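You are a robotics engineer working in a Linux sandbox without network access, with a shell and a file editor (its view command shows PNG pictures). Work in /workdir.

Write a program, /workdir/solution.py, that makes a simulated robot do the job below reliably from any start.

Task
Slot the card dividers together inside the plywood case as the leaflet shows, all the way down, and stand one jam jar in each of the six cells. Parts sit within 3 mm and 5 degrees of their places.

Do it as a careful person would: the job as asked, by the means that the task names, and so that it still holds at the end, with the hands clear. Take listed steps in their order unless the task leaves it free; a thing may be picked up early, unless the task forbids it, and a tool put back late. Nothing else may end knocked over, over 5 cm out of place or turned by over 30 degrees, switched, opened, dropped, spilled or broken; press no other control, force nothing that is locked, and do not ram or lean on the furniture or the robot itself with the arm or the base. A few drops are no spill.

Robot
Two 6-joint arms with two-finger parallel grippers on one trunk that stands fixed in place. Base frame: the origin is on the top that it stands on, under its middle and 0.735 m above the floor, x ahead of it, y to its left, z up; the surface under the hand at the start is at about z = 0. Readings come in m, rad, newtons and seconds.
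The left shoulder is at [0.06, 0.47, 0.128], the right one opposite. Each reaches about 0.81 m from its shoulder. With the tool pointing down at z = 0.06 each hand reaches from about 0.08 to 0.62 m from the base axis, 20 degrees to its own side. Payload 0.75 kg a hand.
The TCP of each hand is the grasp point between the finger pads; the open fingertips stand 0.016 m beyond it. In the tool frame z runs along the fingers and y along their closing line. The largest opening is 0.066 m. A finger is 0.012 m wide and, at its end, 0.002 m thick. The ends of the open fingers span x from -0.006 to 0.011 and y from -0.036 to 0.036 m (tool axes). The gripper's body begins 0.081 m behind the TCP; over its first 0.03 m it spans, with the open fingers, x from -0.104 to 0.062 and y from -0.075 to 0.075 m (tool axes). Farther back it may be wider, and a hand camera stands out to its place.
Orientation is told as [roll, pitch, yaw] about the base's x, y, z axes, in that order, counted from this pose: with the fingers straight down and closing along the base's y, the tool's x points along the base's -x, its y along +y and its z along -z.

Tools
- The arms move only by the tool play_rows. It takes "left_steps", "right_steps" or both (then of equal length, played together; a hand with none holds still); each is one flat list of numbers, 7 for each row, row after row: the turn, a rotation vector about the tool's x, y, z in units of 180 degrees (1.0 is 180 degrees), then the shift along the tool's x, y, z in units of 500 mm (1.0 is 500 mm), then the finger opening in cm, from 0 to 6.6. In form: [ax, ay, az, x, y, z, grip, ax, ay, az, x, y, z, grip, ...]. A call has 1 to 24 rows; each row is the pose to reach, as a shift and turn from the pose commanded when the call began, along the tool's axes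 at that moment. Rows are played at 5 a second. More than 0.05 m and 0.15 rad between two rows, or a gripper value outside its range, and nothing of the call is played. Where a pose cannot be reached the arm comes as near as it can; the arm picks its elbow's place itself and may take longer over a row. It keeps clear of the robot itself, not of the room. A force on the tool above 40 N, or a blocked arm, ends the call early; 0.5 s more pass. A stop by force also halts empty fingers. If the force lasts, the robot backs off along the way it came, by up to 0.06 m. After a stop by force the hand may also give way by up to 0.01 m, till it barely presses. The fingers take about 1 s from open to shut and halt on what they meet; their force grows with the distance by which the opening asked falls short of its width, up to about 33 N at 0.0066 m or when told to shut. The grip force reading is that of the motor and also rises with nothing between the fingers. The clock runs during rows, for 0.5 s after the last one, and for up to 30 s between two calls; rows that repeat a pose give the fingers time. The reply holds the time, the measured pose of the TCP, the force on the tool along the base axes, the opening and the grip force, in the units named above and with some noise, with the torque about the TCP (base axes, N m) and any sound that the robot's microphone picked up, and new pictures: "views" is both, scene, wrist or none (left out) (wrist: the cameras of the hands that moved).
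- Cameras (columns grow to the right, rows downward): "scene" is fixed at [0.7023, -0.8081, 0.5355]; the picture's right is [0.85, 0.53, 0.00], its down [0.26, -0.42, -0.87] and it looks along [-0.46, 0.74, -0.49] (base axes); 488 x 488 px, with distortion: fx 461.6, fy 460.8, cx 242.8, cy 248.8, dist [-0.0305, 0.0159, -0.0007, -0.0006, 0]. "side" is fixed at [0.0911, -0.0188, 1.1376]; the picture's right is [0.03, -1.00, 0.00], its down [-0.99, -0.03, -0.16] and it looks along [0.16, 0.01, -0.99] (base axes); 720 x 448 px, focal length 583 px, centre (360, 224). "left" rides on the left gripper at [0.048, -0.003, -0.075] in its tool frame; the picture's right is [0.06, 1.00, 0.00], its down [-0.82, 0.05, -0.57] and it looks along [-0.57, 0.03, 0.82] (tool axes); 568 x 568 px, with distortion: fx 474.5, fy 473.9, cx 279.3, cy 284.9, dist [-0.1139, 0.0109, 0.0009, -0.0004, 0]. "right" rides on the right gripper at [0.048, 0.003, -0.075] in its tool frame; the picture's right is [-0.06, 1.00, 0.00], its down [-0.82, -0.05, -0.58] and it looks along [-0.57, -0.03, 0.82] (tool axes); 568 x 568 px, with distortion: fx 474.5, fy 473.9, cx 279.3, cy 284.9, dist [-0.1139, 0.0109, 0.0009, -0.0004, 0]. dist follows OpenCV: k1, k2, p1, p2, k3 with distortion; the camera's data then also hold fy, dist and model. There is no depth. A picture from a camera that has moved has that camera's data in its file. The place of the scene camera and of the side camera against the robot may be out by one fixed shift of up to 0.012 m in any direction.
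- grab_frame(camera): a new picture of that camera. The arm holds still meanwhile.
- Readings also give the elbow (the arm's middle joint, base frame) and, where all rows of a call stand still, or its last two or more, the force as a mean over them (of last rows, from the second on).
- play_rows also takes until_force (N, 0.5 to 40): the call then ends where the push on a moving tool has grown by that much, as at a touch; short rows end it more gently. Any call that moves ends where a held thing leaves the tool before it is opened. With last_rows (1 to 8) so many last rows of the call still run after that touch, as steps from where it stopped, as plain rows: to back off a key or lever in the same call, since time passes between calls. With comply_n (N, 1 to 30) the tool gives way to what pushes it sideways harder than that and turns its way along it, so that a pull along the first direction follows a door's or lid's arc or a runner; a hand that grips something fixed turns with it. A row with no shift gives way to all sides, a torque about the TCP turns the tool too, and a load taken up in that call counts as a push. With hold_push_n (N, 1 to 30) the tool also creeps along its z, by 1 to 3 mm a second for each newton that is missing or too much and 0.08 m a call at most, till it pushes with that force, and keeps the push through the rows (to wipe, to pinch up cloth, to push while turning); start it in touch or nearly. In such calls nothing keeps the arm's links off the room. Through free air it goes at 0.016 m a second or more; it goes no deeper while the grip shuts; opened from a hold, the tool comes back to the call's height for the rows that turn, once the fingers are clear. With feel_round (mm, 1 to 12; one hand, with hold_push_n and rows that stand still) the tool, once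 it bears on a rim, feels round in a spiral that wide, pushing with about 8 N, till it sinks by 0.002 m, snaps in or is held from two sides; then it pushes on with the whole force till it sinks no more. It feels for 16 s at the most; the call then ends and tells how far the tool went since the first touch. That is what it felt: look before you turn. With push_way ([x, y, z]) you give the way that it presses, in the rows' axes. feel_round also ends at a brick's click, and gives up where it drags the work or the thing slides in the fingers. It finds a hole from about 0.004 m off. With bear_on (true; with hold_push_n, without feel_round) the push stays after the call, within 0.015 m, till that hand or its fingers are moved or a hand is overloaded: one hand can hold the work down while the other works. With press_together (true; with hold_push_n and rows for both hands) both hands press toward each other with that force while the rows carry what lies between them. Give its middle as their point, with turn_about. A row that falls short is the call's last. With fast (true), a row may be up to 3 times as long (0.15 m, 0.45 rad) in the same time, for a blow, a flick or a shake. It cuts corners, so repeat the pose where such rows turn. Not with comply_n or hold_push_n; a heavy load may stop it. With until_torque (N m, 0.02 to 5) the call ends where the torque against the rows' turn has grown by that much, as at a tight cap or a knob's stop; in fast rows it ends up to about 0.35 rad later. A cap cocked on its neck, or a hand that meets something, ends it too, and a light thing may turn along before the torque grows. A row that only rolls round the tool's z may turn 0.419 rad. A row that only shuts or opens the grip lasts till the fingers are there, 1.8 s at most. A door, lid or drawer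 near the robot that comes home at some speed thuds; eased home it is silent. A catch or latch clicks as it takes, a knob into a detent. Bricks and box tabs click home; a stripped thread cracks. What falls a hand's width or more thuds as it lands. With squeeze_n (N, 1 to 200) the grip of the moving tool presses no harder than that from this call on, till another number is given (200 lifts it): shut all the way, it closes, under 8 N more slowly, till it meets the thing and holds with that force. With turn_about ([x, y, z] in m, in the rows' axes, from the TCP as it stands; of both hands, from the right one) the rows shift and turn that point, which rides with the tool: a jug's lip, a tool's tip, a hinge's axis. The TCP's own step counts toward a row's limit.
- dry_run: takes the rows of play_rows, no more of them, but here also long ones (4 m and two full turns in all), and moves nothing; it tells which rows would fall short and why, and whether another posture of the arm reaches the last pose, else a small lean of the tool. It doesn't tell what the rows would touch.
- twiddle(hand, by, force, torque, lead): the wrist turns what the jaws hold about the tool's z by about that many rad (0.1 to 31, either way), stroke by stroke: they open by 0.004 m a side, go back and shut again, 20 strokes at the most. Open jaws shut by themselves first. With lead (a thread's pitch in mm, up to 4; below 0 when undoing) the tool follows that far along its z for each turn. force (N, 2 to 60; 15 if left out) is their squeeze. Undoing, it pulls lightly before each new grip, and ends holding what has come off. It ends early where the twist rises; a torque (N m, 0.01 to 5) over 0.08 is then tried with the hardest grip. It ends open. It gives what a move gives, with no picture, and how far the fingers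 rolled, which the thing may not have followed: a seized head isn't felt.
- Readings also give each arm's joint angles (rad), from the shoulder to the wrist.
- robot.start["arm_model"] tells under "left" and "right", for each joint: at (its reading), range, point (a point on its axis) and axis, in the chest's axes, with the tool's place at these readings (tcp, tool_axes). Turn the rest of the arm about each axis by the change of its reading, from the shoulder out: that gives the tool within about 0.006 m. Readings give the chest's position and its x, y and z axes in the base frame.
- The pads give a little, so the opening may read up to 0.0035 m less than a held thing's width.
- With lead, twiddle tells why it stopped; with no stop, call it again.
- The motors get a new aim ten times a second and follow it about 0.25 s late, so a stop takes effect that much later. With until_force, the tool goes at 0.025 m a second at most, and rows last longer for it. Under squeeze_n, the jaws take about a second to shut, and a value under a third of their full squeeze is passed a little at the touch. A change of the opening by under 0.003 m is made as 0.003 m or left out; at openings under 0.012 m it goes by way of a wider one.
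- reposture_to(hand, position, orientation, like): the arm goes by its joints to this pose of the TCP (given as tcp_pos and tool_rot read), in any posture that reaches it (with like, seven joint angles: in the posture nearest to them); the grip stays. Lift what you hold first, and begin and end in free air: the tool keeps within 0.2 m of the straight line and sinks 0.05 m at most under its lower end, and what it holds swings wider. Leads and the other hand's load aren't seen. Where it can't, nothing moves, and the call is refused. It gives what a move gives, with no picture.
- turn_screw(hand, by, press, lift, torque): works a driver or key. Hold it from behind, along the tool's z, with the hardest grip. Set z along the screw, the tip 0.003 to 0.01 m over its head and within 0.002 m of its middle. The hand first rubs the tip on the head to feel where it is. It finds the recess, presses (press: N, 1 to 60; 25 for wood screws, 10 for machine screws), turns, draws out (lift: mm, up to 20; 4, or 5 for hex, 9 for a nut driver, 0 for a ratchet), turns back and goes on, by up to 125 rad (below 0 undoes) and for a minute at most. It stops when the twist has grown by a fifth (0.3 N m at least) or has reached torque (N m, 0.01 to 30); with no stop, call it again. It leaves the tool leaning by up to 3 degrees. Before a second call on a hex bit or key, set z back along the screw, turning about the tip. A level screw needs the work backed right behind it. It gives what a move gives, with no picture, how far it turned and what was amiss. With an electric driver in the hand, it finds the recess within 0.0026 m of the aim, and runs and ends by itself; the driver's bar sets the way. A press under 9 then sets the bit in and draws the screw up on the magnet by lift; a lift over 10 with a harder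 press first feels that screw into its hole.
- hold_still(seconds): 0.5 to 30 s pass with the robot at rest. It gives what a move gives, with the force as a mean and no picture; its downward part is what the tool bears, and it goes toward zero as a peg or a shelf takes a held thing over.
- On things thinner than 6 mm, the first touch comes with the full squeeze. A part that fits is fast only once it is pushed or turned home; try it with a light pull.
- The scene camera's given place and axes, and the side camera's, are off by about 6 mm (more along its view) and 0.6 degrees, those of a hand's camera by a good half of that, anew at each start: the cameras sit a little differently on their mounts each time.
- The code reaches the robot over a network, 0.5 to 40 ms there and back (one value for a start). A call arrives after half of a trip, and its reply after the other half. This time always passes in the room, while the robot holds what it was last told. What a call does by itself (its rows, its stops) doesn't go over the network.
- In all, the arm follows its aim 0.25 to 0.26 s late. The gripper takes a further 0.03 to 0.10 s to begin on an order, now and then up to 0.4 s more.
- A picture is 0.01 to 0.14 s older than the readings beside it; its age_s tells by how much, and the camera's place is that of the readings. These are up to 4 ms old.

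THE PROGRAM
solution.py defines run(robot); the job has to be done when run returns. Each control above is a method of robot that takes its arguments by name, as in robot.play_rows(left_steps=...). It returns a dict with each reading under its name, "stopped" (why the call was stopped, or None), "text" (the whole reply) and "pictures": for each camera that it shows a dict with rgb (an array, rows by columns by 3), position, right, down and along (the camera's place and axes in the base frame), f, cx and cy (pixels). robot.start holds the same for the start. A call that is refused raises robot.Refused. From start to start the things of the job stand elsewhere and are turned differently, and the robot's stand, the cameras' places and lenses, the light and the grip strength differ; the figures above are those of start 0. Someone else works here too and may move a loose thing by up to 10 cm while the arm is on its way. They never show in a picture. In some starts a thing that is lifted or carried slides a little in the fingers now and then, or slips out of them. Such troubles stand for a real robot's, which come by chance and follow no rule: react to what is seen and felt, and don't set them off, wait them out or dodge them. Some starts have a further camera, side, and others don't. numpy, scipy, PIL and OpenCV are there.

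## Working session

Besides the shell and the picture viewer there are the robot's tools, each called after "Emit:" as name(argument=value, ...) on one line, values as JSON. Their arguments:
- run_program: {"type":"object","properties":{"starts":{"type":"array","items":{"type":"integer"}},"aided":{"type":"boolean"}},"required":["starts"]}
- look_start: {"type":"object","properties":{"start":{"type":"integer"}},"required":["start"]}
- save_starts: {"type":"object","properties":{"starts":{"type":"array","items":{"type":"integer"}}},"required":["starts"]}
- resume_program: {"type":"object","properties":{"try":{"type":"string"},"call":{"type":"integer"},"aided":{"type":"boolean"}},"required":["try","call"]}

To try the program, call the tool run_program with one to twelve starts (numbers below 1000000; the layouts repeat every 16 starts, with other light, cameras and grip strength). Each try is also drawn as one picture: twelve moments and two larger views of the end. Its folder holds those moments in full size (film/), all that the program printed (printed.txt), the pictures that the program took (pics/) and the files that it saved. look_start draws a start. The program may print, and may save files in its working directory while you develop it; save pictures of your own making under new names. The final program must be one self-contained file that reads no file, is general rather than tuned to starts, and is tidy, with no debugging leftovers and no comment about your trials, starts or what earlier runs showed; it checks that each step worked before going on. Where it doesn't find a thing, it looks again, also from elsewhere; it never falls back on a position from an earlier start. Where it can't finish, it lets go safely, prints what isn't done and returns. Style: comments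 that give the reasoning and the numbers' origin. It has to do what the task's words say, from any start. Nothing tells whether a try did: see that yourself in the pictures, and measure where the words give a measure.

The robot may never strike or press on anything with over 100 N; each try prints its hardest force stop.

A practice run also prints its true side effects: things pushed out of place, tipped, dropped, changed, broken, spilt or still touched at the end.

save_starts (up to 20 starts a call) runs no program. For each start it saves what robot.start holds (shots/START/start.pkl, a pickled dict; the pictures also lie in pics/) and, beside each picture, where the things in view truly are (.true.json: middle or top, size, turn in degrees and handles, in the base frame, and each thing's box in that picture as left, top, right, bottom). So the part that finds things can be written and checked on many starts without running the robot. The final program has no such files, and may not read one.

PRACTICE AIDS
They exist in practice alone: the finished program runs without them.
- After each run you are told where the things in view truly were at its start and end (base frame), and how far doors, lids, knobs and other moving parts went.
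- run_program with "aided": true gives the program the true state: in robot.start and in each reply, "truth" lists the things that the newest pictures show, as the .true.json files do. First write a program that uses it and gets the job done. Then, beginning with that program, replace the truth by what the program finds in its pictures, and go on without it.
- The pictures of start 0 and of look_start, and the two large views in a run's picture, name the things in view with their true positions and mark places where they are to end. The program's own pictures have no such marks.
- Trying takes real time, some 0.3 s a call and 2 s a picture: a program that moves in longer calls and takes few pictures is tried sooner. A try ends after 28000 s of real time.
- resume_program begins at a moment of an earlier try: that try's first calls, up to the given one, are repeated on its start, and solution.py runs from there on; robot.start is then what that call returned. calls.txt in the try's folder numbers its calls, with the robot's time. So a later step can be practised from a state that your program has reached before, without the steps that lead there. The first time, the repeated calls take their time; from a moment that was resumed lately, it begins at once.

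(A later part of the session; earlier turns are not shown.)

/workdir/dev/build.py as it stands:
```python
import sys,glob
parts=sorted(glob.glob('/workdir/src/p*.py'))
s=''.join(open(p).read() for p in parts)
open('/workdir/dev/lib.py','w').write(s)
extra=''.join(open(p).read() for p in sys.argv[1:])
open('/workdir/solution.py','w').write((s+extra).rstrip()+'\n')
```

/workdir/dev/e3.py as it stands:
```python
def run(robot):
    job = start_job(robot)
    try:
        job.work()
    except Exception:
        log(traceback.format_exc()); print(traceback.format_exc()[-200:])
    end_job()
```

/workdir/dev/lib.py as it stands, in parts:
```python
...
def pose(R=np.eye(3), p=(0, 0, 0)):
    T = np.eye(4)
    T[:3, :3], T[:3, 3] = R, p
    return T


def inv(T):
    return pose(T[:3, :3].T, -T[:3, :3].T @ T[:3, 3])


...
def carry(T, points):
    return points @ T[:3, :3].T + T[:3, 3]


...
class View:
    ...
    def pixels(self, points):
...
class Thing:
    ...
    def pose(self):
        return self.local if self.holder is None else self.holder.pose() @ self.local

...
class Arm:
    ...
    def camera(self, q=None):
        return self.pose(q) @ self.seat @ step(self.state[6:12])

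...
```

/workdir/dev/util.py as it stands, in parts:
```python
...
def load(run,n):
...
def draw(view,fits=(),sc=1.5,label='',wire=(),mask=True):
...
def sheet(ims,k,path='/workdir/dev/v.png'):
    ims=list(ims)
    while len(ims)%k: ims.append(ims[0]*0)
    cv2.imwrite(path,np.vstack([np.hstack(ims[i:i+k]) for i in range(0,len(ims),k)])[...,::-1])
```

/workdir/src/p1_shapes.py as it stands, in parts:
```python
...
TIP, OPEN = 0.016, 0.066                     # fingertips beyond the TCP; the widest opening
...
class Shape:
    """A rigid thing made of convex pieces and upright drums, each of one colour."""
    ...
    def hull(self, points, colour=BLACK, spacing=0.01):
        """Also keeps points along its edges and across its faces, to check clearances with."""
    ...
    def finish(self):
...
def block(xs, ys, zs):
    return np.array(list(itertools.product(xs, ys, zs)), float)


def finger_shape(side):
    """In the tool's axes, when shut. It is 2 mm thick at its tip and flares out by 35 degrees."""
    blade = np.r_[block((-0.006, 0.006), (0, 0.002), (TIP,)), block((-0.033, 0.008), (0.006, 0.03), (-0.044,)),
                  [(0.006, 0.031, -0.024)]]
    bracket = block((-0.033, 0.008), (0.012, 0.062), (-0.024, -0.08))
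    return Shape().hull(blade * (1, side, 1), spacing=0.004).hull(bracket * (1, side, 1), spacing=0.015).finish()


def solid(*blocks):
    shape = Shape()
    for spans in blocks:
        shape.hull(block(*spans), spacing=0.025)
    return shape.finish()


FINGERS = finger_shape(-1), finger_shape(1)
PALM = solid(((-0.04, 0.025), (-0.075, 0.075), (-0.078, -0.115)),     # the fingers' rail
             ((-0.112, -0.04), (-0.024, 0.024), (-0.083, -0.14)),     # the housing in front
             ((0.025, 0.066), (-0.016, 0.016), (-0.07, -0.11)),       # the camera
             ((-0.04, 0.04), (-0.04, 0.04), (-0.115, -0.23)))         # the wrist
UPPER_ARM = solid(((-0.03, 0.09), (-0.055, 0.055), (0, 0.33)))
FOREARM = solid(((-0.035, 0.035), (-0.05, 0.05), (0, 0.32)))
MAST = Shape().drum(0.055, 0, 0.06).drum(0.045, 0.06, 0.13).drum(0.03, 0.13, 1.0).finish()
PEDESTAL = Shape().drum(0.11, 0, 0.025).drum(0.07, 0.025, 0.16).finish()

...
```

```bash
cd /workdir/dev; cat util.py sv.py t18.py t15.py t17.py calls.py; ls ../runs/007_start3 | head -20; cat ../runs/007_start8/printed.txt
```

```text
import sys,pickle,time,glob,json; sys.path.insert(0,'/workdir/dev')
from lib import *
np.set_printoptions(linewidth=200,suppress=True,precision=2)
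class Fake:
    def __init__(s,start): s.start=start
def rundir(r):
    return sorted(glob.glob(f'/workdir/runs/{r}*'))[0]
_jobs={}
def load(run,n):
    d=rundir(run)
    if d not in _jobs: _jobs[d]=Job(Fake(pickle.load(open(d+'/start.pkl','rb'))))
    job=_jobs[d]; r=job.room; v=pickle.load(open(d+'/v%03d.pkl'%n,'rb')); s=v['snap']
    who=lambda h: None if h is None else getattr(r,h) if isinstance(h,str) else r.things[h]
    r.belief.covariance=s['cov'].copy(); r.belief.blocks={who(o):slice(a,b) for o,a,b in s['blocks']}
    for a in r.arms:
        for k,x in s['arms'][a.side].items(): setattr(a,k,who(x) if k=='load' else x)
    for t,(h,l) in zip(r.things,s['things']): t.holder,t.local=who(h),l
    view=job.eyes.view(who(v['side']),dict(v['pic'],rgb=cv2.imdecode(v['png'],1))); view.truth=v['truth']; view.n=n
    return job,view
def draw(view,fits=(),sc=1.5,label='',wire=(),mask=True):
    im=view.rgb.copy()
    if mask: im[~view.free]=im[~view.free]//4*3+np.array([0,0,40],np.uint8)
    im=cv2.resize(im,None,fx=sc,fy=sc,interpolation=cv2.INTER_CUBIC)
    P=lambda u: tuple(np.rint(((u+.5)*sc-.5)*8).astype(int).tolist())
    for f in fits:
        if f is None: continue
        seen,m=f.seen,f.marks
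        for u,o,g in zip(view.pixels(carry(seen,m.points)),m.found,m.agreeing(seen)):
            cv2.circle(im,P(u),int(6*min(sc,2.2)),(0,255,0) if g else (255,255,0) if o else (255,0,0),-1,cv2.LINE_AA,3)
    back=inv(view.arm.camera())
    for shape,T in wire:
        p=carry(back@T,shape.skin); p=p[p[:,2]>.02]
        for u in view.pixels(p): cv2.circle(im,P(u),int(5*sc),(0,255,255),-1,cv2.LINE_AA,3)
    im=np.ascontiguousarray(np.rot90(im,2)); cv2.putText(im,label,(5,20),0,0.6,(255,0,255),2); return im
def sheet(ims,k,path='/workdir/dev/v.png'):
    ims=list(ims)
    while len(ims)%k: ims.append(ims[0]*0)
    cv2.imwrite(path,np.vstack([np.hstack(ims[i:i+k]) for i in range(0,len(ims),k)])[...,::-1])
from util import *
# usage: sv.py run n[:thing,thing] ... ; env SC, K, W (wire)
import os
ims=[]
for a in sys.argv[2:]:
    n,*names=a.split(':'); job,v=load(sys.argv[1],int(n)); r=job.room
    ts=[]
    for nm in (names[0].split(',') if names else []):
        if nm=='held': ts+=[x.load for x in r.arms if x.load]
        elif nm.isdigit(): ts.append(r.things[int(nm)])
        elif nm=='all': ts+=[t for t in r.things if t.known()]
    fs=[job.eyes.fit(v,t) for t in ts]
    wire=(v.arm.other.parts()+v.arm.parts()[:2]) if os.environ.get('W') else ()
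    ims.append(draw(v,fs,float(os.environ.get('SC',1.2)),'%s%s '%(v.arm.side[0],n)+' '.join('%.2f'%f.quality for f in fs if f),wire,not os.environ.get('W')))
sheet(ims,min(len(ims),int(os.environ.get('K',3))))
from util import *
ims=[]
for a in sys.argv[2:]:
    n,k=a.split(':'); job,v=load(sys.argv[1],int(n)); j=job.room.things[int(k)]; f=job.eyes.fit(v,j)
    T=inv(v.arm.camera())@j.pose(); c=carry(T,np.array([0,0,.055])); sc=560*c[2]/v.f[0]/.15
    im=draw(v,[f],sc,mask=False); u=(v.size-1-v.pixels(c))*sc
    im=cv2.getRectSubPix(im,(440,560),tuple(map(float,u))); cv2.putText(im,'%s %s'%(n,f and '%.2f'%f.quality),(5,20),0,.6,(255,0,255),2); ims.append(im)
sheet(ims,4)
# offline planner test on the true layouts
from util import *
def setup(st):
    start=pickle.load(open(f'/workdir/shots/{st}/start.pkl','rb')); th={}
    for f in glob.glob(f'/workdir/shots/{st}/pics/*.true.json'):
        for t in json.load(open(f))['things']: th[(t['name'],tuple(t['centre']))]=t
    th=list(th.values()); job=Job(Fake(start)); Z6=np.zeros((6,6))
    P=lambda t: upright(*t['centre'][:2],np.radians(t['yaw']))
    job.case.put(None,P([t for t in th if 'case' in t['name']][0]),Z6)
    for rack,nm,n in zip(job.racks,('long divider','cross divider'),(3,4)):
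        c=[t for t in th if t['name']==nm]; s=[t for t in th if t['name']==('narrow' if n==3 else 'wide')+' divider stand']
        m=np.mean([t['centre'][:2] for t in (s or c)],0); rack.put(None,upright(*m,np.radians(c[0]['yaw'])),Z6)
    js=[t for t in th if 'jam jar' in t['name']]
    for j,t in zip(job.jars,js): j.put(None,upright(*t['centre'][:2]),Z6)
    corners = carry(job.case.pose(), job.case.shape.skin)
    wedge = [(x, y, z) for x, z in ((0, 0), (0.17, 0.28), (0.4, 0.28), (0.4, 0)) for y in (-0.35, 0.35)]
    job.room.keep_out.append((Shape().hull(np.array(wedge), spacing=1).finish(), upright(corners[:, 0].max() + 0.02, corners[:, 1].mean())))
    return job
def g2s(g): return '%+.0f/%+.2f'%(np.dot(g[:3,3]+TIP*g[:3,2],X)*1000, np.arcsin(np.clip(g[2,0],-1,1))*-1)
if __name__=='__main__':
  for st in map(int,sys.argv[1:]):
    job=setup(st); pl=job.planner; Z6=np.zeros((6,6)); out=[]; t0=time.time()
    stages = ((job.longs, [upright(0, y * PITCH, 0, PLY) for y in (0, -1, 1)]),
                  (job.crosses, [upright(x * PITCH, 0, np.pi / 2, PLY) for x in (-0.5, 0.5, -1.5, 1.5)]),
                  (job.jars, [upright(x * PITCH, y * PITCH, 0, PLY) for x in (-1, 0, 1) for y in (-0.5, 0.5)]))
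    for parts,seats in stages:
        if parts is job.jars: seats.sort(key=lambda seat: -norm((job.case.pose() @ seat)[:3, 3] - job.room.right.shoulder))
        for seat in seats:
            spot=job.case.pose()@seat; txt=''
            try:
              for k in range(3):
                if not any(a.load for a in job.room.arms):
                    free=[p for p in parts if p not in job.seats and p.known()]
                    if not free: break
                    part,arm,grip=pl.choose(free,spot); part.put(arm,inv(grip),Z6); arm.load=part; txt+=arm.side[0]+g2s(grip)
                cost,turned,rise=pl.access(arm,part,spot,inv(part.local),True)
                if cost<np.inf:
                    arm.load=None; part.put(job.case,seat,Z6); job.seats[part]=seat; txt+=' r%.0f c%.1f'%(rise*1000,cost); break
                if part.round:
                    s=pl.stopover(arm,spot); arm.load=None; part.put(None,s,Z6); txt+='>(%.2f,%.2f)'%tuple(s[:2,3])
                else:
                    s,g=pl.meeting(arm,spot); arm.load=None; arm=arm.other; arm.load=part; part.put(arm,inv(g),Z6); txt+='>'+g2s(g)
            except Trouble as e:
                txt+=' FAIL '+str(e)
                for a in job.room.arms:
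                    if a.load: a.load.put(job.case,seat,Z6); job.seats[a.load]=seat; a.load=None
            out.append(txt)
    print(st,'%.0fs'%(time.time()-t0)); print('   L',' | '.join(out[:3])); print('   C',' | '.join(out[3:7])); print('   J',' | '.join(out[7:]),flush=True)
from util import *
def series(run):
    d=rundir(run); C=pickle.load(open(d+'/calls.pkl','rb')); job=Job(Fake(pickle.load(open(d+'/start.pkl','rb')))); out={'left':[],'right':[]}; cmd={}
    for i,(n,kw,r) in enumerate(C,1):
        if n=='grab_frame': continue
        for a in job.room.arms:
            a.take(r); s=a.side; rows=None
            if n=='reposture_to' and kw['hand']==s:
                cmd[s]=pose(Rotation.from_euler('xyz',kw['orientation']).as_matrix()@FINGERS_DOWN,kw['position']); rows=[a.solve(cmd[s])[0]]
            elif n=='play_rows' and s+'_steps' in kw and s in cmd:
                R=np.reshape(kw[s+'_steps'],(-1,7)); Ts=[cmd[s]@pose(turn(x[:3]*np.pi),x[3:6]*.5) for x in R]; cmd[s]=Ts[-1]; rows=[a.solve(T)[0] for T in Ts]
            if s in cmd: out[s].append(dict(i=i,t=r['time_s'],rows=rows,cmd=a.solve(cmd[s])[0],q=a.joints.copy(),w=a.width,F=r[s+'_force'],p=a.read[:3,3].copy(),n=n))
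    return out
if __name__=='__main__':
    o=series(sys.argv[1])[sys.argv[2]]; a,b=map(int,sys.argv[3:5]); last=None
    f=lambda v:' '.join('%6.1f'%x for x in v*1000)
    for e in o:
        if a<=e['i']<=b and last: print(e['i'],'%2d'%(len(e['rows']) if e['rows'] else 0),'dcmd',f(np.clip(e['cmd']-last['cmd'],-.999,.999)[:5]),'| dq',f(np.clip(e['q']-last['q'],-.999,.999)[:5]),'| lag',f((e['cmd']-e['q'])[:6]))
        last=e
from util import *
d=rundir(sys.argv[1]); C=pickle.load(open(d+'/calls.pkl','rb')); a,b=int(sys.argv[2]),int(sys.argv[3])
for i,(n,kw,r) in enumerate(C,1):
    if a<=i<=b and n!='grab_frame':
        side='right' if 'right_steps' in kw or kw.get('hand')=='right' else 'left'
        if len(sys.argv)>4: side=sys.argv[4]
        st=kw.get(side+'_steps'); 
        print(i,n[:4],side[0],st and len(st)//7,st and np.array(st[-4:-1])*500,'t',r['time_s'],'p',np.array(r[side+'_tcp_pos'])*1000,np.array(r[side+'_tool_rot'])*1000,'F',r[side+'_force'],r[side+'_torque'],r[side+'_grip_width'],r[side+'_grasp_force'])
calls.pkl
calls.txt
end.pkl
film
film.png
log.txt
pics
printed.txt
solution.py
start.pkl
v001.pkl
v002.pkl
v003.pkl
v004.pkl
v005.pkl
v006.pkl
v007.pkl
v008.pkl
v009.pkl
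v010.pkl
long#3 [0.0 0.0] w0 [-0.3 -0.3 0.1 -0.3 -0.4 0.5] @213 t369 r275
long#4 [0.0 -62.0] w0 [-0.8 -0.3 -0.0 -0.8 -0.1 0.5] @257 t434 r341
long#5 [0.0 62.0] w0 [0.7 -0.6 0.7 0.7 -0.4 0.8] @306 t514 r419
cross#9 [-31.0 0.0] w0 [0.7 0.5 0.3 0.7 0.2 1.2] @359 t595 r502
cross#8 [31.0 0.0] w0 [-0.5 -0.3 0.8 -0.5 -0.4 1.3] @408 t669 r579
cross#7 [-93.0 0.0] w0 [-0.2 -0.0 1.0 -0.2 -0.0 1.3] @455 t744 r657
cross#6 [93.0 0.0] w0 [-0.4 -2.0 -1.6 -0.4 -1.9 -1.4] @500 t815 r726
jar#15 [-62.0 -31.0] w0 [-0.0 -0.9 0.7 -0.0 -2.7 0.7] @560 t919 r839
Trying again: the jar wasn't seen where it had been.
Trying again: the jar wasn't seen where it had been.
Trying again: the jar wasn't seen where it had been.
Trying again: the jar wasn't seen where it had been.
Trying again: the jar wasn't seen where it had been.
Trying again: the jar wasn't seen where it had been.
Trying again: the jar wasn't seen where it had been.
Trying again: the jar wasn't seen where it had been.
jar#11 [0.0 -31.0] w0 [-0.8 -1.3 -0.6 -1.4 -3.2 -0.7] @710 t1157 r1055
Trying again: there is no spot to pass a jar on.
Trying again: the held jar and the case weren't both made out.
jar#13 [62.0 -31.0] w0 None @799 t1343 r1284
Trying again: the held jar and the case weren't both made out.
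jar#10 [-62.0 31.0] w0 [0.7 0.8 -0.7 2.3 1.5 -0.7] @882 t1482 r1428
jar#14 [0.0 31.0] w0 [0.5 0.3 -2.0 1.4 -0.2 -2.0] @940 t1578 r1520
Trying again: the jar stuck 9 mm above its seat.
jar#12 [62.0 31.0] w4 [1.1 0.9 -1.1 1.3 3.0 -1.1] @1060 t1788 r1765
END @1063 t1799 r1773 pictures 159 cpu 194
```

```bash
cd /workdir; python3 - <<'E'
import re
p='src/p1_shapes.py'; s=open(p).read()
a=s.index('def finger_shape'); b=s.index('UPPER_ARM =')
s=s[:a]+'''def finger_shape(side):
    """In the tool's axes, when shut: a wedge that is 2 mm thick at its tip."""
    shape = Shape()
    sections = [block((-0.006, 0.009), (0, 0.002), (TIP,)), block((-0.01, 0.012), (0, 0.007), (0,)),
                block((-0.023, 0.02), (0, 0.025), (-0.034,)),
                np.r_[block((-0.029, 0.029), (0.003, 0.027), (-0.047,)), block((-0.022, 0.022), (0.006, 0.027), (-0.075,))]]
    for pair in zip(sections, sections[1:]):
        shape.hull(np.concatenate(pair) * (1, side, 1), spacing=0.006)
    return shape.finish()


def solid(*blocks):
    shape = Shape()
    for spans in blocks:
        shape.hull(block(*spans), spacing=0.025)
    return shape.finish()


FINGERS = finger_shape(-1), finger_shape(1)
PALM = solid(((-0.038, 0.028), (-0.075, 0.075), (-0.073, -0.11)),     # the fingers' rail
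             ((-0.112, -0.038), (-0.025, 0.025), (-0.085, -0.14)),    # the housing in front
             ((0.028, 0.062), (-0.016, 0.016), (-0.07, -0.11)),       # the camera
             ((-0.04, 0.04), (-0.04, 0.04), (-0.11, -0.23)))          # the wrist
'''+s[b:]
open(p,'w').write(s)
E
python3 dev/build.py dev/dbg.py dev/e3.py; cd dev; grep -n "INSERT\|CLOSE" ../runs/007_start8/log.txt | head -30; grep -n "^  v" ../runs/007_start8/log.txt | sed -n 60,140p
```

```text
59:CLOSE left long#3 +0/-0.00/52 @169 t305 r210
61:INSERT left long#3 [0.0 0.0] rise [0.0] @176 t318 r220
98:CLOSE left long#4 +0/-0.00/52 @220 t381 r285
100:INSERT left long#4 [0.0 -62.0] rise [33.0] @227 t394 r296
130:CLOSE left long#5 +0/-0.00/52 @265 t447 r351
132:INSERT left long#5 [0.0 62.0] rise [33.0] @272 t461 r363
163:CLOSE left cross#9 -16/-0.00/52 @314 t529 r429
165:INSERT left cross#9 [-31.0 0.0] rise [0.0] @321 t542 r440
200:CLOSE left cross#8 -16/-0.00/52 @366 t607 r511
202:INSERT left cross#8 [31.0 0.0] rise [0.0] @373 t619 r521
238:CLOSE left cross#7 +0/-0.00/52 @416 t687 r594
240:INSERT left cross#7 [-93.0 0.0] rise [24.0] @423 t700 r605
271:CLOSE left cross#6 +0/-0.00/52 @463 t760 r669
273:INSERT left cross#6 [93.0 0.0] rise [24.0] @470 t772 r679
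302:CLOSE left jar#15 +1/+0.42/73 @507 t828 r737
304:INSERT left jar#15 [-62.0 -31.0] rise [0.0] @514 t841 r747
345:CLOSE left jar#11 +2/+0.42/73 @569 t938 r853
383:CLOSE left jar#11 +0/+0.14/72 @651 t1061 r964
385:INSERT left jar#11 [0.0 -31.0] rise [0.0] @658 t1075 r973
433:CLOSE left jar#13 +2/+0.70/74 @719 t1176 r1070
436:INSERT left jar#13 [62.0 -31.0] rise [0.0] @727 t1220 r1150
456:INSERT left jar#13 [62.0 -31.0] rise [0.0] @748 t1263 r1202
503:CLOSE right jar#10 +3/+0.42/73 @806 t1354 r1293
505:INSERT right jar#10 [-62.0 31.0] rise [0.0] @813 t1366 r1303
525:INSERT right jar#10 [-62.0 31.0] rise [0.0] @835 t1412 r1357
571:CLOSE right jar#14 +1/+0.42/73 @889 t1494 r1437
573:INSERT right jar#14 [0.0 31.0] rise [0.0] @896 t1508 r1447
613:CLOSE right jar#12 +4/+0.42/73 @947 t1589 r1528
615:INSERT right jar#12 [62.0 31.0] rise [0.0] @954 t1602 r1538
668:INSERT right jar#12 [62.0 31.0] rise [0.0] @1012 t1710 r1683
96:  v48 l track narrow#1: True n 663 q 0.86 s 0 [0.1 -0.2 0.2 -1.6 -1.3 -1.3]
97:  v49 l track narrow#1: True n 700 q 0.88 s 1 [-0.1 -0.2 0.1 0.8 -0.6 1.0]
101:  v50 r track case#0: True n 243 q 0.81 s 0 [0.1 0.6 0.0 -0.8 2.1 0.4]
102:  v50 r track long#4: True n 152 q 0.85 s 1 [-0.1 0.8 -0.0 11.3 1.6 3.2]
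103:  v51 l track long#4: True n 224 q 0.77 s 1 [-0.1 -0.5 0.1 -7.2 -1.0 -0.7]
104:  v51 l track case#0: True n 124 q 0.72 s 0 [-0.2 0.2 0.3 2.3 0.7 0.1]
125:  v52 l track case#0: True n 295 q 0.87 s 0 [0.1 0.2 0.0 0.7 -0.8 -1.7]
126:  v52 l hunt long#4: True n 219 q 0.90 s 1 [-0.9 -0.2 0.2 -1.7 -1.8 1.0] (5) [306.7 166.9 9.0]
128:  v53 l track narrow#1: True n 517 q 0.90 s 0 [-0.4 -0.3 -0.5 -0.2 0.3 -0.3]
129:  v54 l track narrow#1: True n 564 q 0.90 s 0 [0.0 -0.1 -0.1 -0.1 -0.4 0.5]
133:  v55 r track case#0: True n 194 q 0.90 s 0 [-0.1 -0.1 -0.0 -0.3 -0.4 0.9]
134:  v55 r track long#5: True n 165 q 0.80 s 1 [0.6 0.7 -3.4 5.0 -3.0 1.8]
135:  v56 l track long#5: True n 213 q 0.81 s 0 [0.1 -0.2 -0.2 -3.6 -1.4 0.0]
136:  v56 l track case#0: True n 89 q 0.58 s 0 [0.1 0.4 0.0 0.1 -0.4 1.5]
158:  v57 l track case#0: True n 260 q 0.82 s 0 [0.0 -0.1 -0.1 0.1 0.9 1.4]
159:  v57 l hunt long#5: True n 209 q 0.92 s 1 [0.8 -0.6 0.8 1.7 -0.9 0.9] (5) [279.3 46.5 9.7]
161:  v58 l track wide#2: True n 569 q 0.87 s 1 [-1.2 -0.7 0.4 -0.8 -0.0 -1.0]
162:  v59 l track wide#2: True n 575 q 0.92 s 1 [0.3 -0.2 0.4 -0.3 -0.2 -0.5]
166:  v60 r track case#0: True n 247 q 0.86 s 1 [-0.3 1.9 -0.5 1.8 -2.6 0.8]
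167:  v60 r track cross#9: True n 67 q 0.61 s 0 [-0.7 -0.1 -0.6 0.7 0.4 0.4]
168:  v61 l track cross#9: True n 171 q 0.79 s 0 [0.0 0.1 0.2 -0.3 0.1 1.3]
169:  v61 l track case#0: True n 186 q 0.71 s 2 [-0.2 -1.0 -0.5 -1.6 2.9 -1.9]
195:  v62 l track case#0: True n 374 q 0.81 s 0 [-0.1 -0.4 0.0 1.0 0.3 0.8]
196:  v62 l hunt cross#9: True n 134 q 0.90 s 1 [0.8 0.5 0.9 8.0 -5.9 -1.3] (5) [323.5 100.7 9.4]
198:  v63 l track wide#2: True n 612 q 0.87 s 0 [-0.2 -0.1 0.2 0.2 0.3 -0.5]
199:  v64 l track wide#2: True n 656 q 0.93 s 0 [0.0 0.1 -0.1 0.1 -0.0 -0.0]
203:  v65 r track case#0: True n 212 q 0.89 s 0 [0.2 0.3 -0.0 -0.6 -0.7 1.0]
204:  v65 r track cross#8: True n 60 q 0.78 s 5 [-3.6 -0.8 -5.1 -1.8 55.9 -2.8]
205:  v66 l track cross#8: True n 171 q 0.82 s 2 [0.3 0.4 -0.3 -3.3 1.9 6.5]
206:  v66 l track case#0: True n 194 q 0.66 s 2 [-0.9 -0.3 0.3 -0.5 3.2 -3.4]
233:  v67 l track case#0: True n 474 q 0.89 s 1 [0.2 0.9 -0.8 0.4 -2.4 -2.7]
234:  v67 l hunt cross#8: True n 118 q 0.89 s 0 [-0.6 -0.3 1.0 0.9 -2.2 -1.3] (5) [263.3 111.4 9.7]
236:  v68 l track wide#2: True n 631 q 0.88 s 0 [0.3 -0.0 0.1 0.2 0.1 -0.4]
237:  v69 l track wide#2: True n 734 q 0.89 s 0 [0.1 0.1 -0.0 -0.1 0.3 0.0]
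241:  v70 r track case#0: True n 250 q 0.79 s 0 [-0.0 -1.0 0.1 -0.4 -0.8 1.2]
242:  v70 r track cross#7: True n 67 q 0.91 s 0 [-0.0 -0.4 0.1 -2.5 -2.4 0.6]
243:  v71 l track cross#7: True n 203 q 0.75 s 1 [-0.2 0.2 0.1 -2.3 2.5 4.6]
244:  v71 l track case#0: True n 112 q 0.56 s 0 [-0.2 0.3 0.1 -0.1 -0.2 -0.9]
266:  v72 l track case#0: True n 283 q 0.79 s 0 [1.2 -0.0 0.0 -1.1 -0.1 3.1]
267:  v72 l hunt cross#7: True n 101 q 0.94 s 0 [-0.2 0.2 1.4 -7.1 -1.8 0.2] (5) [383.8 87.2 9.9]
269:  v73 l track wide#2: True n 508 q 0.83 s 0 [-0.0 -0.4 0.0 -1.8 0.1 -3.2]
270:  v74 l track wide#2: True n 516 q 0.87 s 0 [-0.0 0.1 0.2 0.2 0.1 1.3]
274:  v75 r track case#0: True n 220 q 0.83 s 0 [-0.8 0.1 -0.2 0.0 0.5 -0.8]
275:  v75 r track cross#6: True n 79 q 0.79 s 1 [-0.1 -0.7 -2.3 -3.7 -2.8 -0.1]
276:  v76 l track cross#6: True n 202 q 0.80 s 1 [0.0 0.3 -0.0 -2.2 2.7 5.0]
277:  v76 l track case#0: True n 122 q 0.70 s 1 [-0.8 0.4 -0.1 0.1 0.1 -0.4]
297:  v77 l track case#0: True n 356 q 0.80 s 0 [-0.0 0.3 -0.2 -0.8 1.0 -2.5]
298:  v77 l hunt cross#6: True n 170 q 0.79 s 7 [-1.0 -3.0 2.0 -24.7 -1.0 0.6] (5) [204.1 124.5 7.1]
300:  v78 l track jar#15: True n 63 q 0.67 s 1 [1.0 -0.7 -1.5 0.3 0.1 0.3]
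301:  v79 l track jar#15: True n 115 q 0.60 s 1 [0.4 -0.5 -0.9 -0.2 0.1 0.2]
305:  v80 r track case#0: True n 272 q 0.83 s 0 [-0.2 0.6 -0.5 1.7 -0.2 2.5]
306:  v80 r track jar#15: False n 50 q 0.49 s 1 [-1.1 2.8 0.7 38.0 14.0 -1.5]
307:  v80 r hunt jar#15: False n 49 q 0.52 s 1 [2.1 -2.2 -1.2 -32.4 -10.5 1.1] (18) 
308:  v81 r track case#0: True n 196 q 0.79 s 1 [-0.1 -1.0 0.1 -0.3 -0.3 -0.3]
309:  v81 r track jar#15: False n 47 q 0.50 s 1 [1.7 0.8 2.0 10.1 -9.4 2.5]
310:  v81 r hunt jar#15: False n 47 q 0.50 s 1 [1.1 0.8 2.1 11.5 -4.0 1.7] (18) 
311:  v82 r track case#0: True n 195 q 0.83 s 1 [0.1 0.2 -0.3 0.9 1.4 -2.1]
312:  v82 r track jar#15: True n 57 q 0.73 s 2 [1.5 3.8 -0.1 1.6 -10.5 2.0]
340:  v83 l track case#0: True n 269 q 0.73 s 0 [-0.3 -1.3 -0.2 -0.7 0.2 -2.2]
341:  v83 l hunt jar#15: True n 61 q 0.86 s 2 [-0.0 -1.3 0.5 16.1 0.8 0.0] (1) [361.0 123.3 9.5]
343:  v84 l track jar#11: True n 49 q 0.94 s 1 [0.7 1.3 -1.2 0.2 0.1 0.0]
344:  v85 l track jar#11: True n 115 q 0.80 s 1 [-0.0 -0.5 -0.4 -0.2 0.1 0.0]
347:  v86 r track jar#11: True n 60 q 0.71 s 2 [-2.4 3.9 1.8 9.6 1.4 1.0]
349:  v87 l track jar#11: False n 118 q 0.38 s 5 [5.3 -7.0 -0.2 -0.6 -0.9 0.1]
350:  v87 l hunt jar#11: False n 116 q 0.61 s 32 [4.1 -5.3 -1.5 0.3 0.3 349.2] (3) 
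351:  v88 r hunt jar#11: True n 52 q 0.73 s 8 [5.1 -5.1 -0.2 0.2 0.2 349.0] (5) [182.7 -49.8 0.0]
353:  v89 l track jar#11: False n 112 q 0.43 s 0 [0.8 -1.0 -0.4 -0.2 -0.5 0.2]
354:  v89 l hunt jar#11: False n 112 q 0.47 s 22 [0.8 -1.2 -0.2 -0.4 -0.3 348.9] (3) 
355:  v90 r hunt jar#11: True n 52 q 0.75 s 58 [-1.3 2.0 -0.2 0.1 0.2 348.9] (6) [182.4 -47.4 -0.1]
357:  v91 l track jar#11: False n 113 q 0.43 s 2 [0.7 -3.5 -0.4 -0.6 -0.4 0.4]
358:  v91 l hunt jar#11: False n 113 q 0.42 s 2 [0.7 -3.4 -0.3 -0.3 -0.3 0.0] (3) 
359:  v92 r hunt jar#11: True n 52 q 0.80 s 0 [0.4 -0.5 -0.1 0.1 0.1 -0.0] (6) [182.9 -47.7 -0.2]
361:  v93 l track jar#11: False n 112 q 0.41 s 3 [0.1 -3.1 -1.7 0.5 0.0 0.4]
362:  v93 l hunt jar#11: False n 113 q 0.44 s 1 [0.1 -3.3 -0.1 -0.5 -0.2 0.0] (3) 
363:  v94 r hunt jar#11: True n 52 q 0.76 s 0 [0.2 0.3 0.0 -0.0 0.1 0.0] (6) [183.2 -47.2 -0.3]
365:  v95 l track jar#11: False n 116 q 0.41 s 2 [-0.3 -3.8 -1.2 -0.3 -0.4 0.4]
366:  v95 l hunt jar#11: False n 116 q 0.41 s 2 [-0.3 -3.7 -0.2 -0.6 -0.5 0.0] (3) 
367:  v96 r hunt jar#11: True n 52 q 0.73 s 0 [-0.6 -1.0 0.1 -0.1 0.1 -0.0] (6) [182.8 -47.8 -0.4]
369:  v97 l track jar#11: False n 111 q 0.46 s 2 [0.3 -3.0 -1.2 -0.3 -0.3 0.4]
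370:  v97 l hunt jar#11: False n 111 q 0.45 s 1 [0.3 -2.9 -0.0 -0.7 -0.3 0.1] (3) 
371:  v98 r hunt jar#11: True n 52 q 0.75 s 0 [0.0 -0.2 0.3 -0.2 -0.0 0.0] (6) [183.0 -47.7 -0.5]
```

```bash
cd /workdir/dev; cat > t20.py <<'E'
from util import *
ims=[]
for a in sys.argv[2:]:
    job,v=load(sys.argv[1],int(a)); im=v.rgb.copy()
    e=cv2.morphologyEx(v.free.astype(np.uint8),cv2.MORPH_GRADIENT,np.ones((3,3),np.uint8))>0
    im=(255*(im/255.)**.6).astype(np.uint8); im[e]=(255,0,0)
    im=np.ascontiguousarray(np.rot90(im,2)); cv2.putText(im,a,(5,20),0,.6,(255,0,255),2); ims.append(im)
sheet(ims,3)
E
python3 t20.py 007_start8 48 49 51 85 87 83; (python3 t15.py 1 6 11 > /tmp/t15.txt 2>&1 &)
```

```text
(no output)
```

View /workdir/dev/v.png

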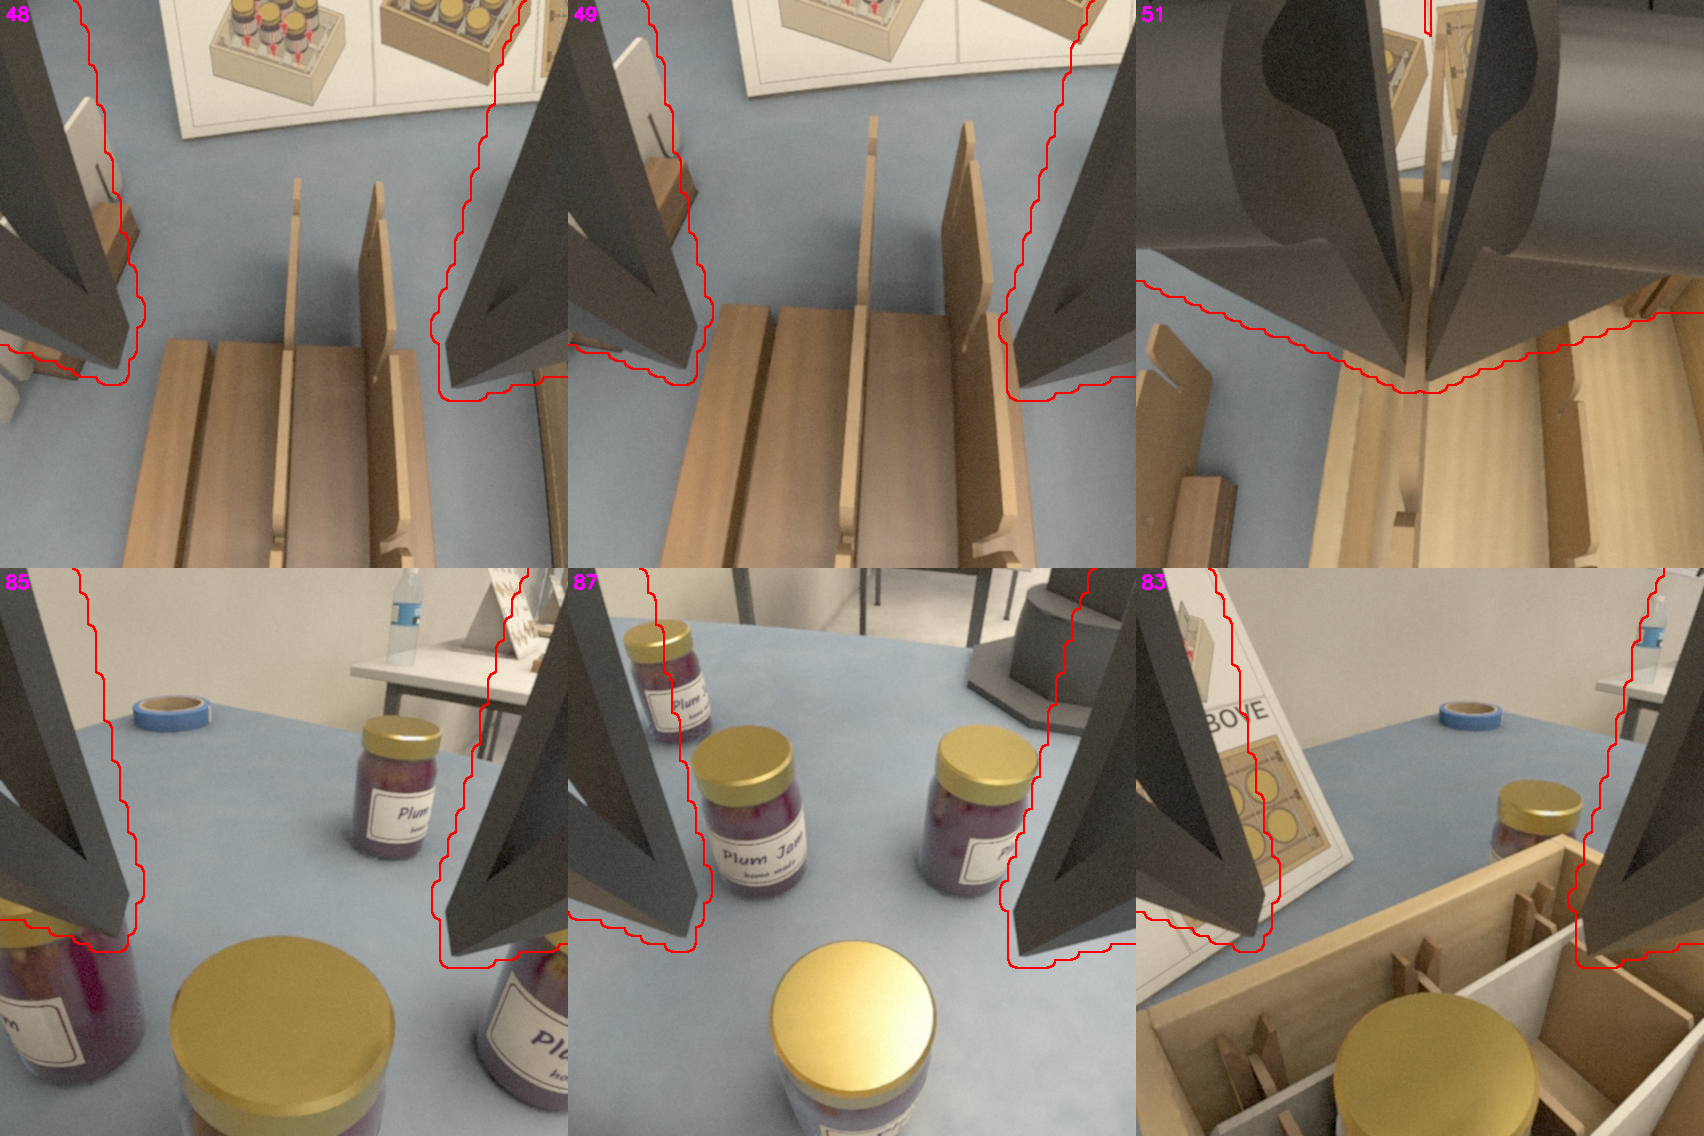

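```bash
cd /workdir/dev; cat > t21.py <<'E'
from util import *
ims=[]
for a in sys.argv[2:]:
    n,k=a.split(':'); job,v=load(sys.argv[1],int(n)); j=job.room.things[int(k)]
    T=inv(v.arm.camera())@j.pose(); c=carry(T,np.array([0,0,.06])); sc=700*c[2]/v.f[0]/.12
    im=draw(v,[],sc,mask=False); u=(v.size-1-v.pixels(c))*sc
    im=cv2.getRectSubPix(im,(500,700),tuple(map(float,u))); cv2.putText(im,'%s'%(n),(5,20),0,.6,(255,0,255),2); ims.append(im)
sheet(ims,4)
E
python3 t21.py 007_start8 80:15 81:15 82:15 86:11 83:15 85:11 87:11 88:11; cat /tmp/t15.txt
```

```text
(no output)
```

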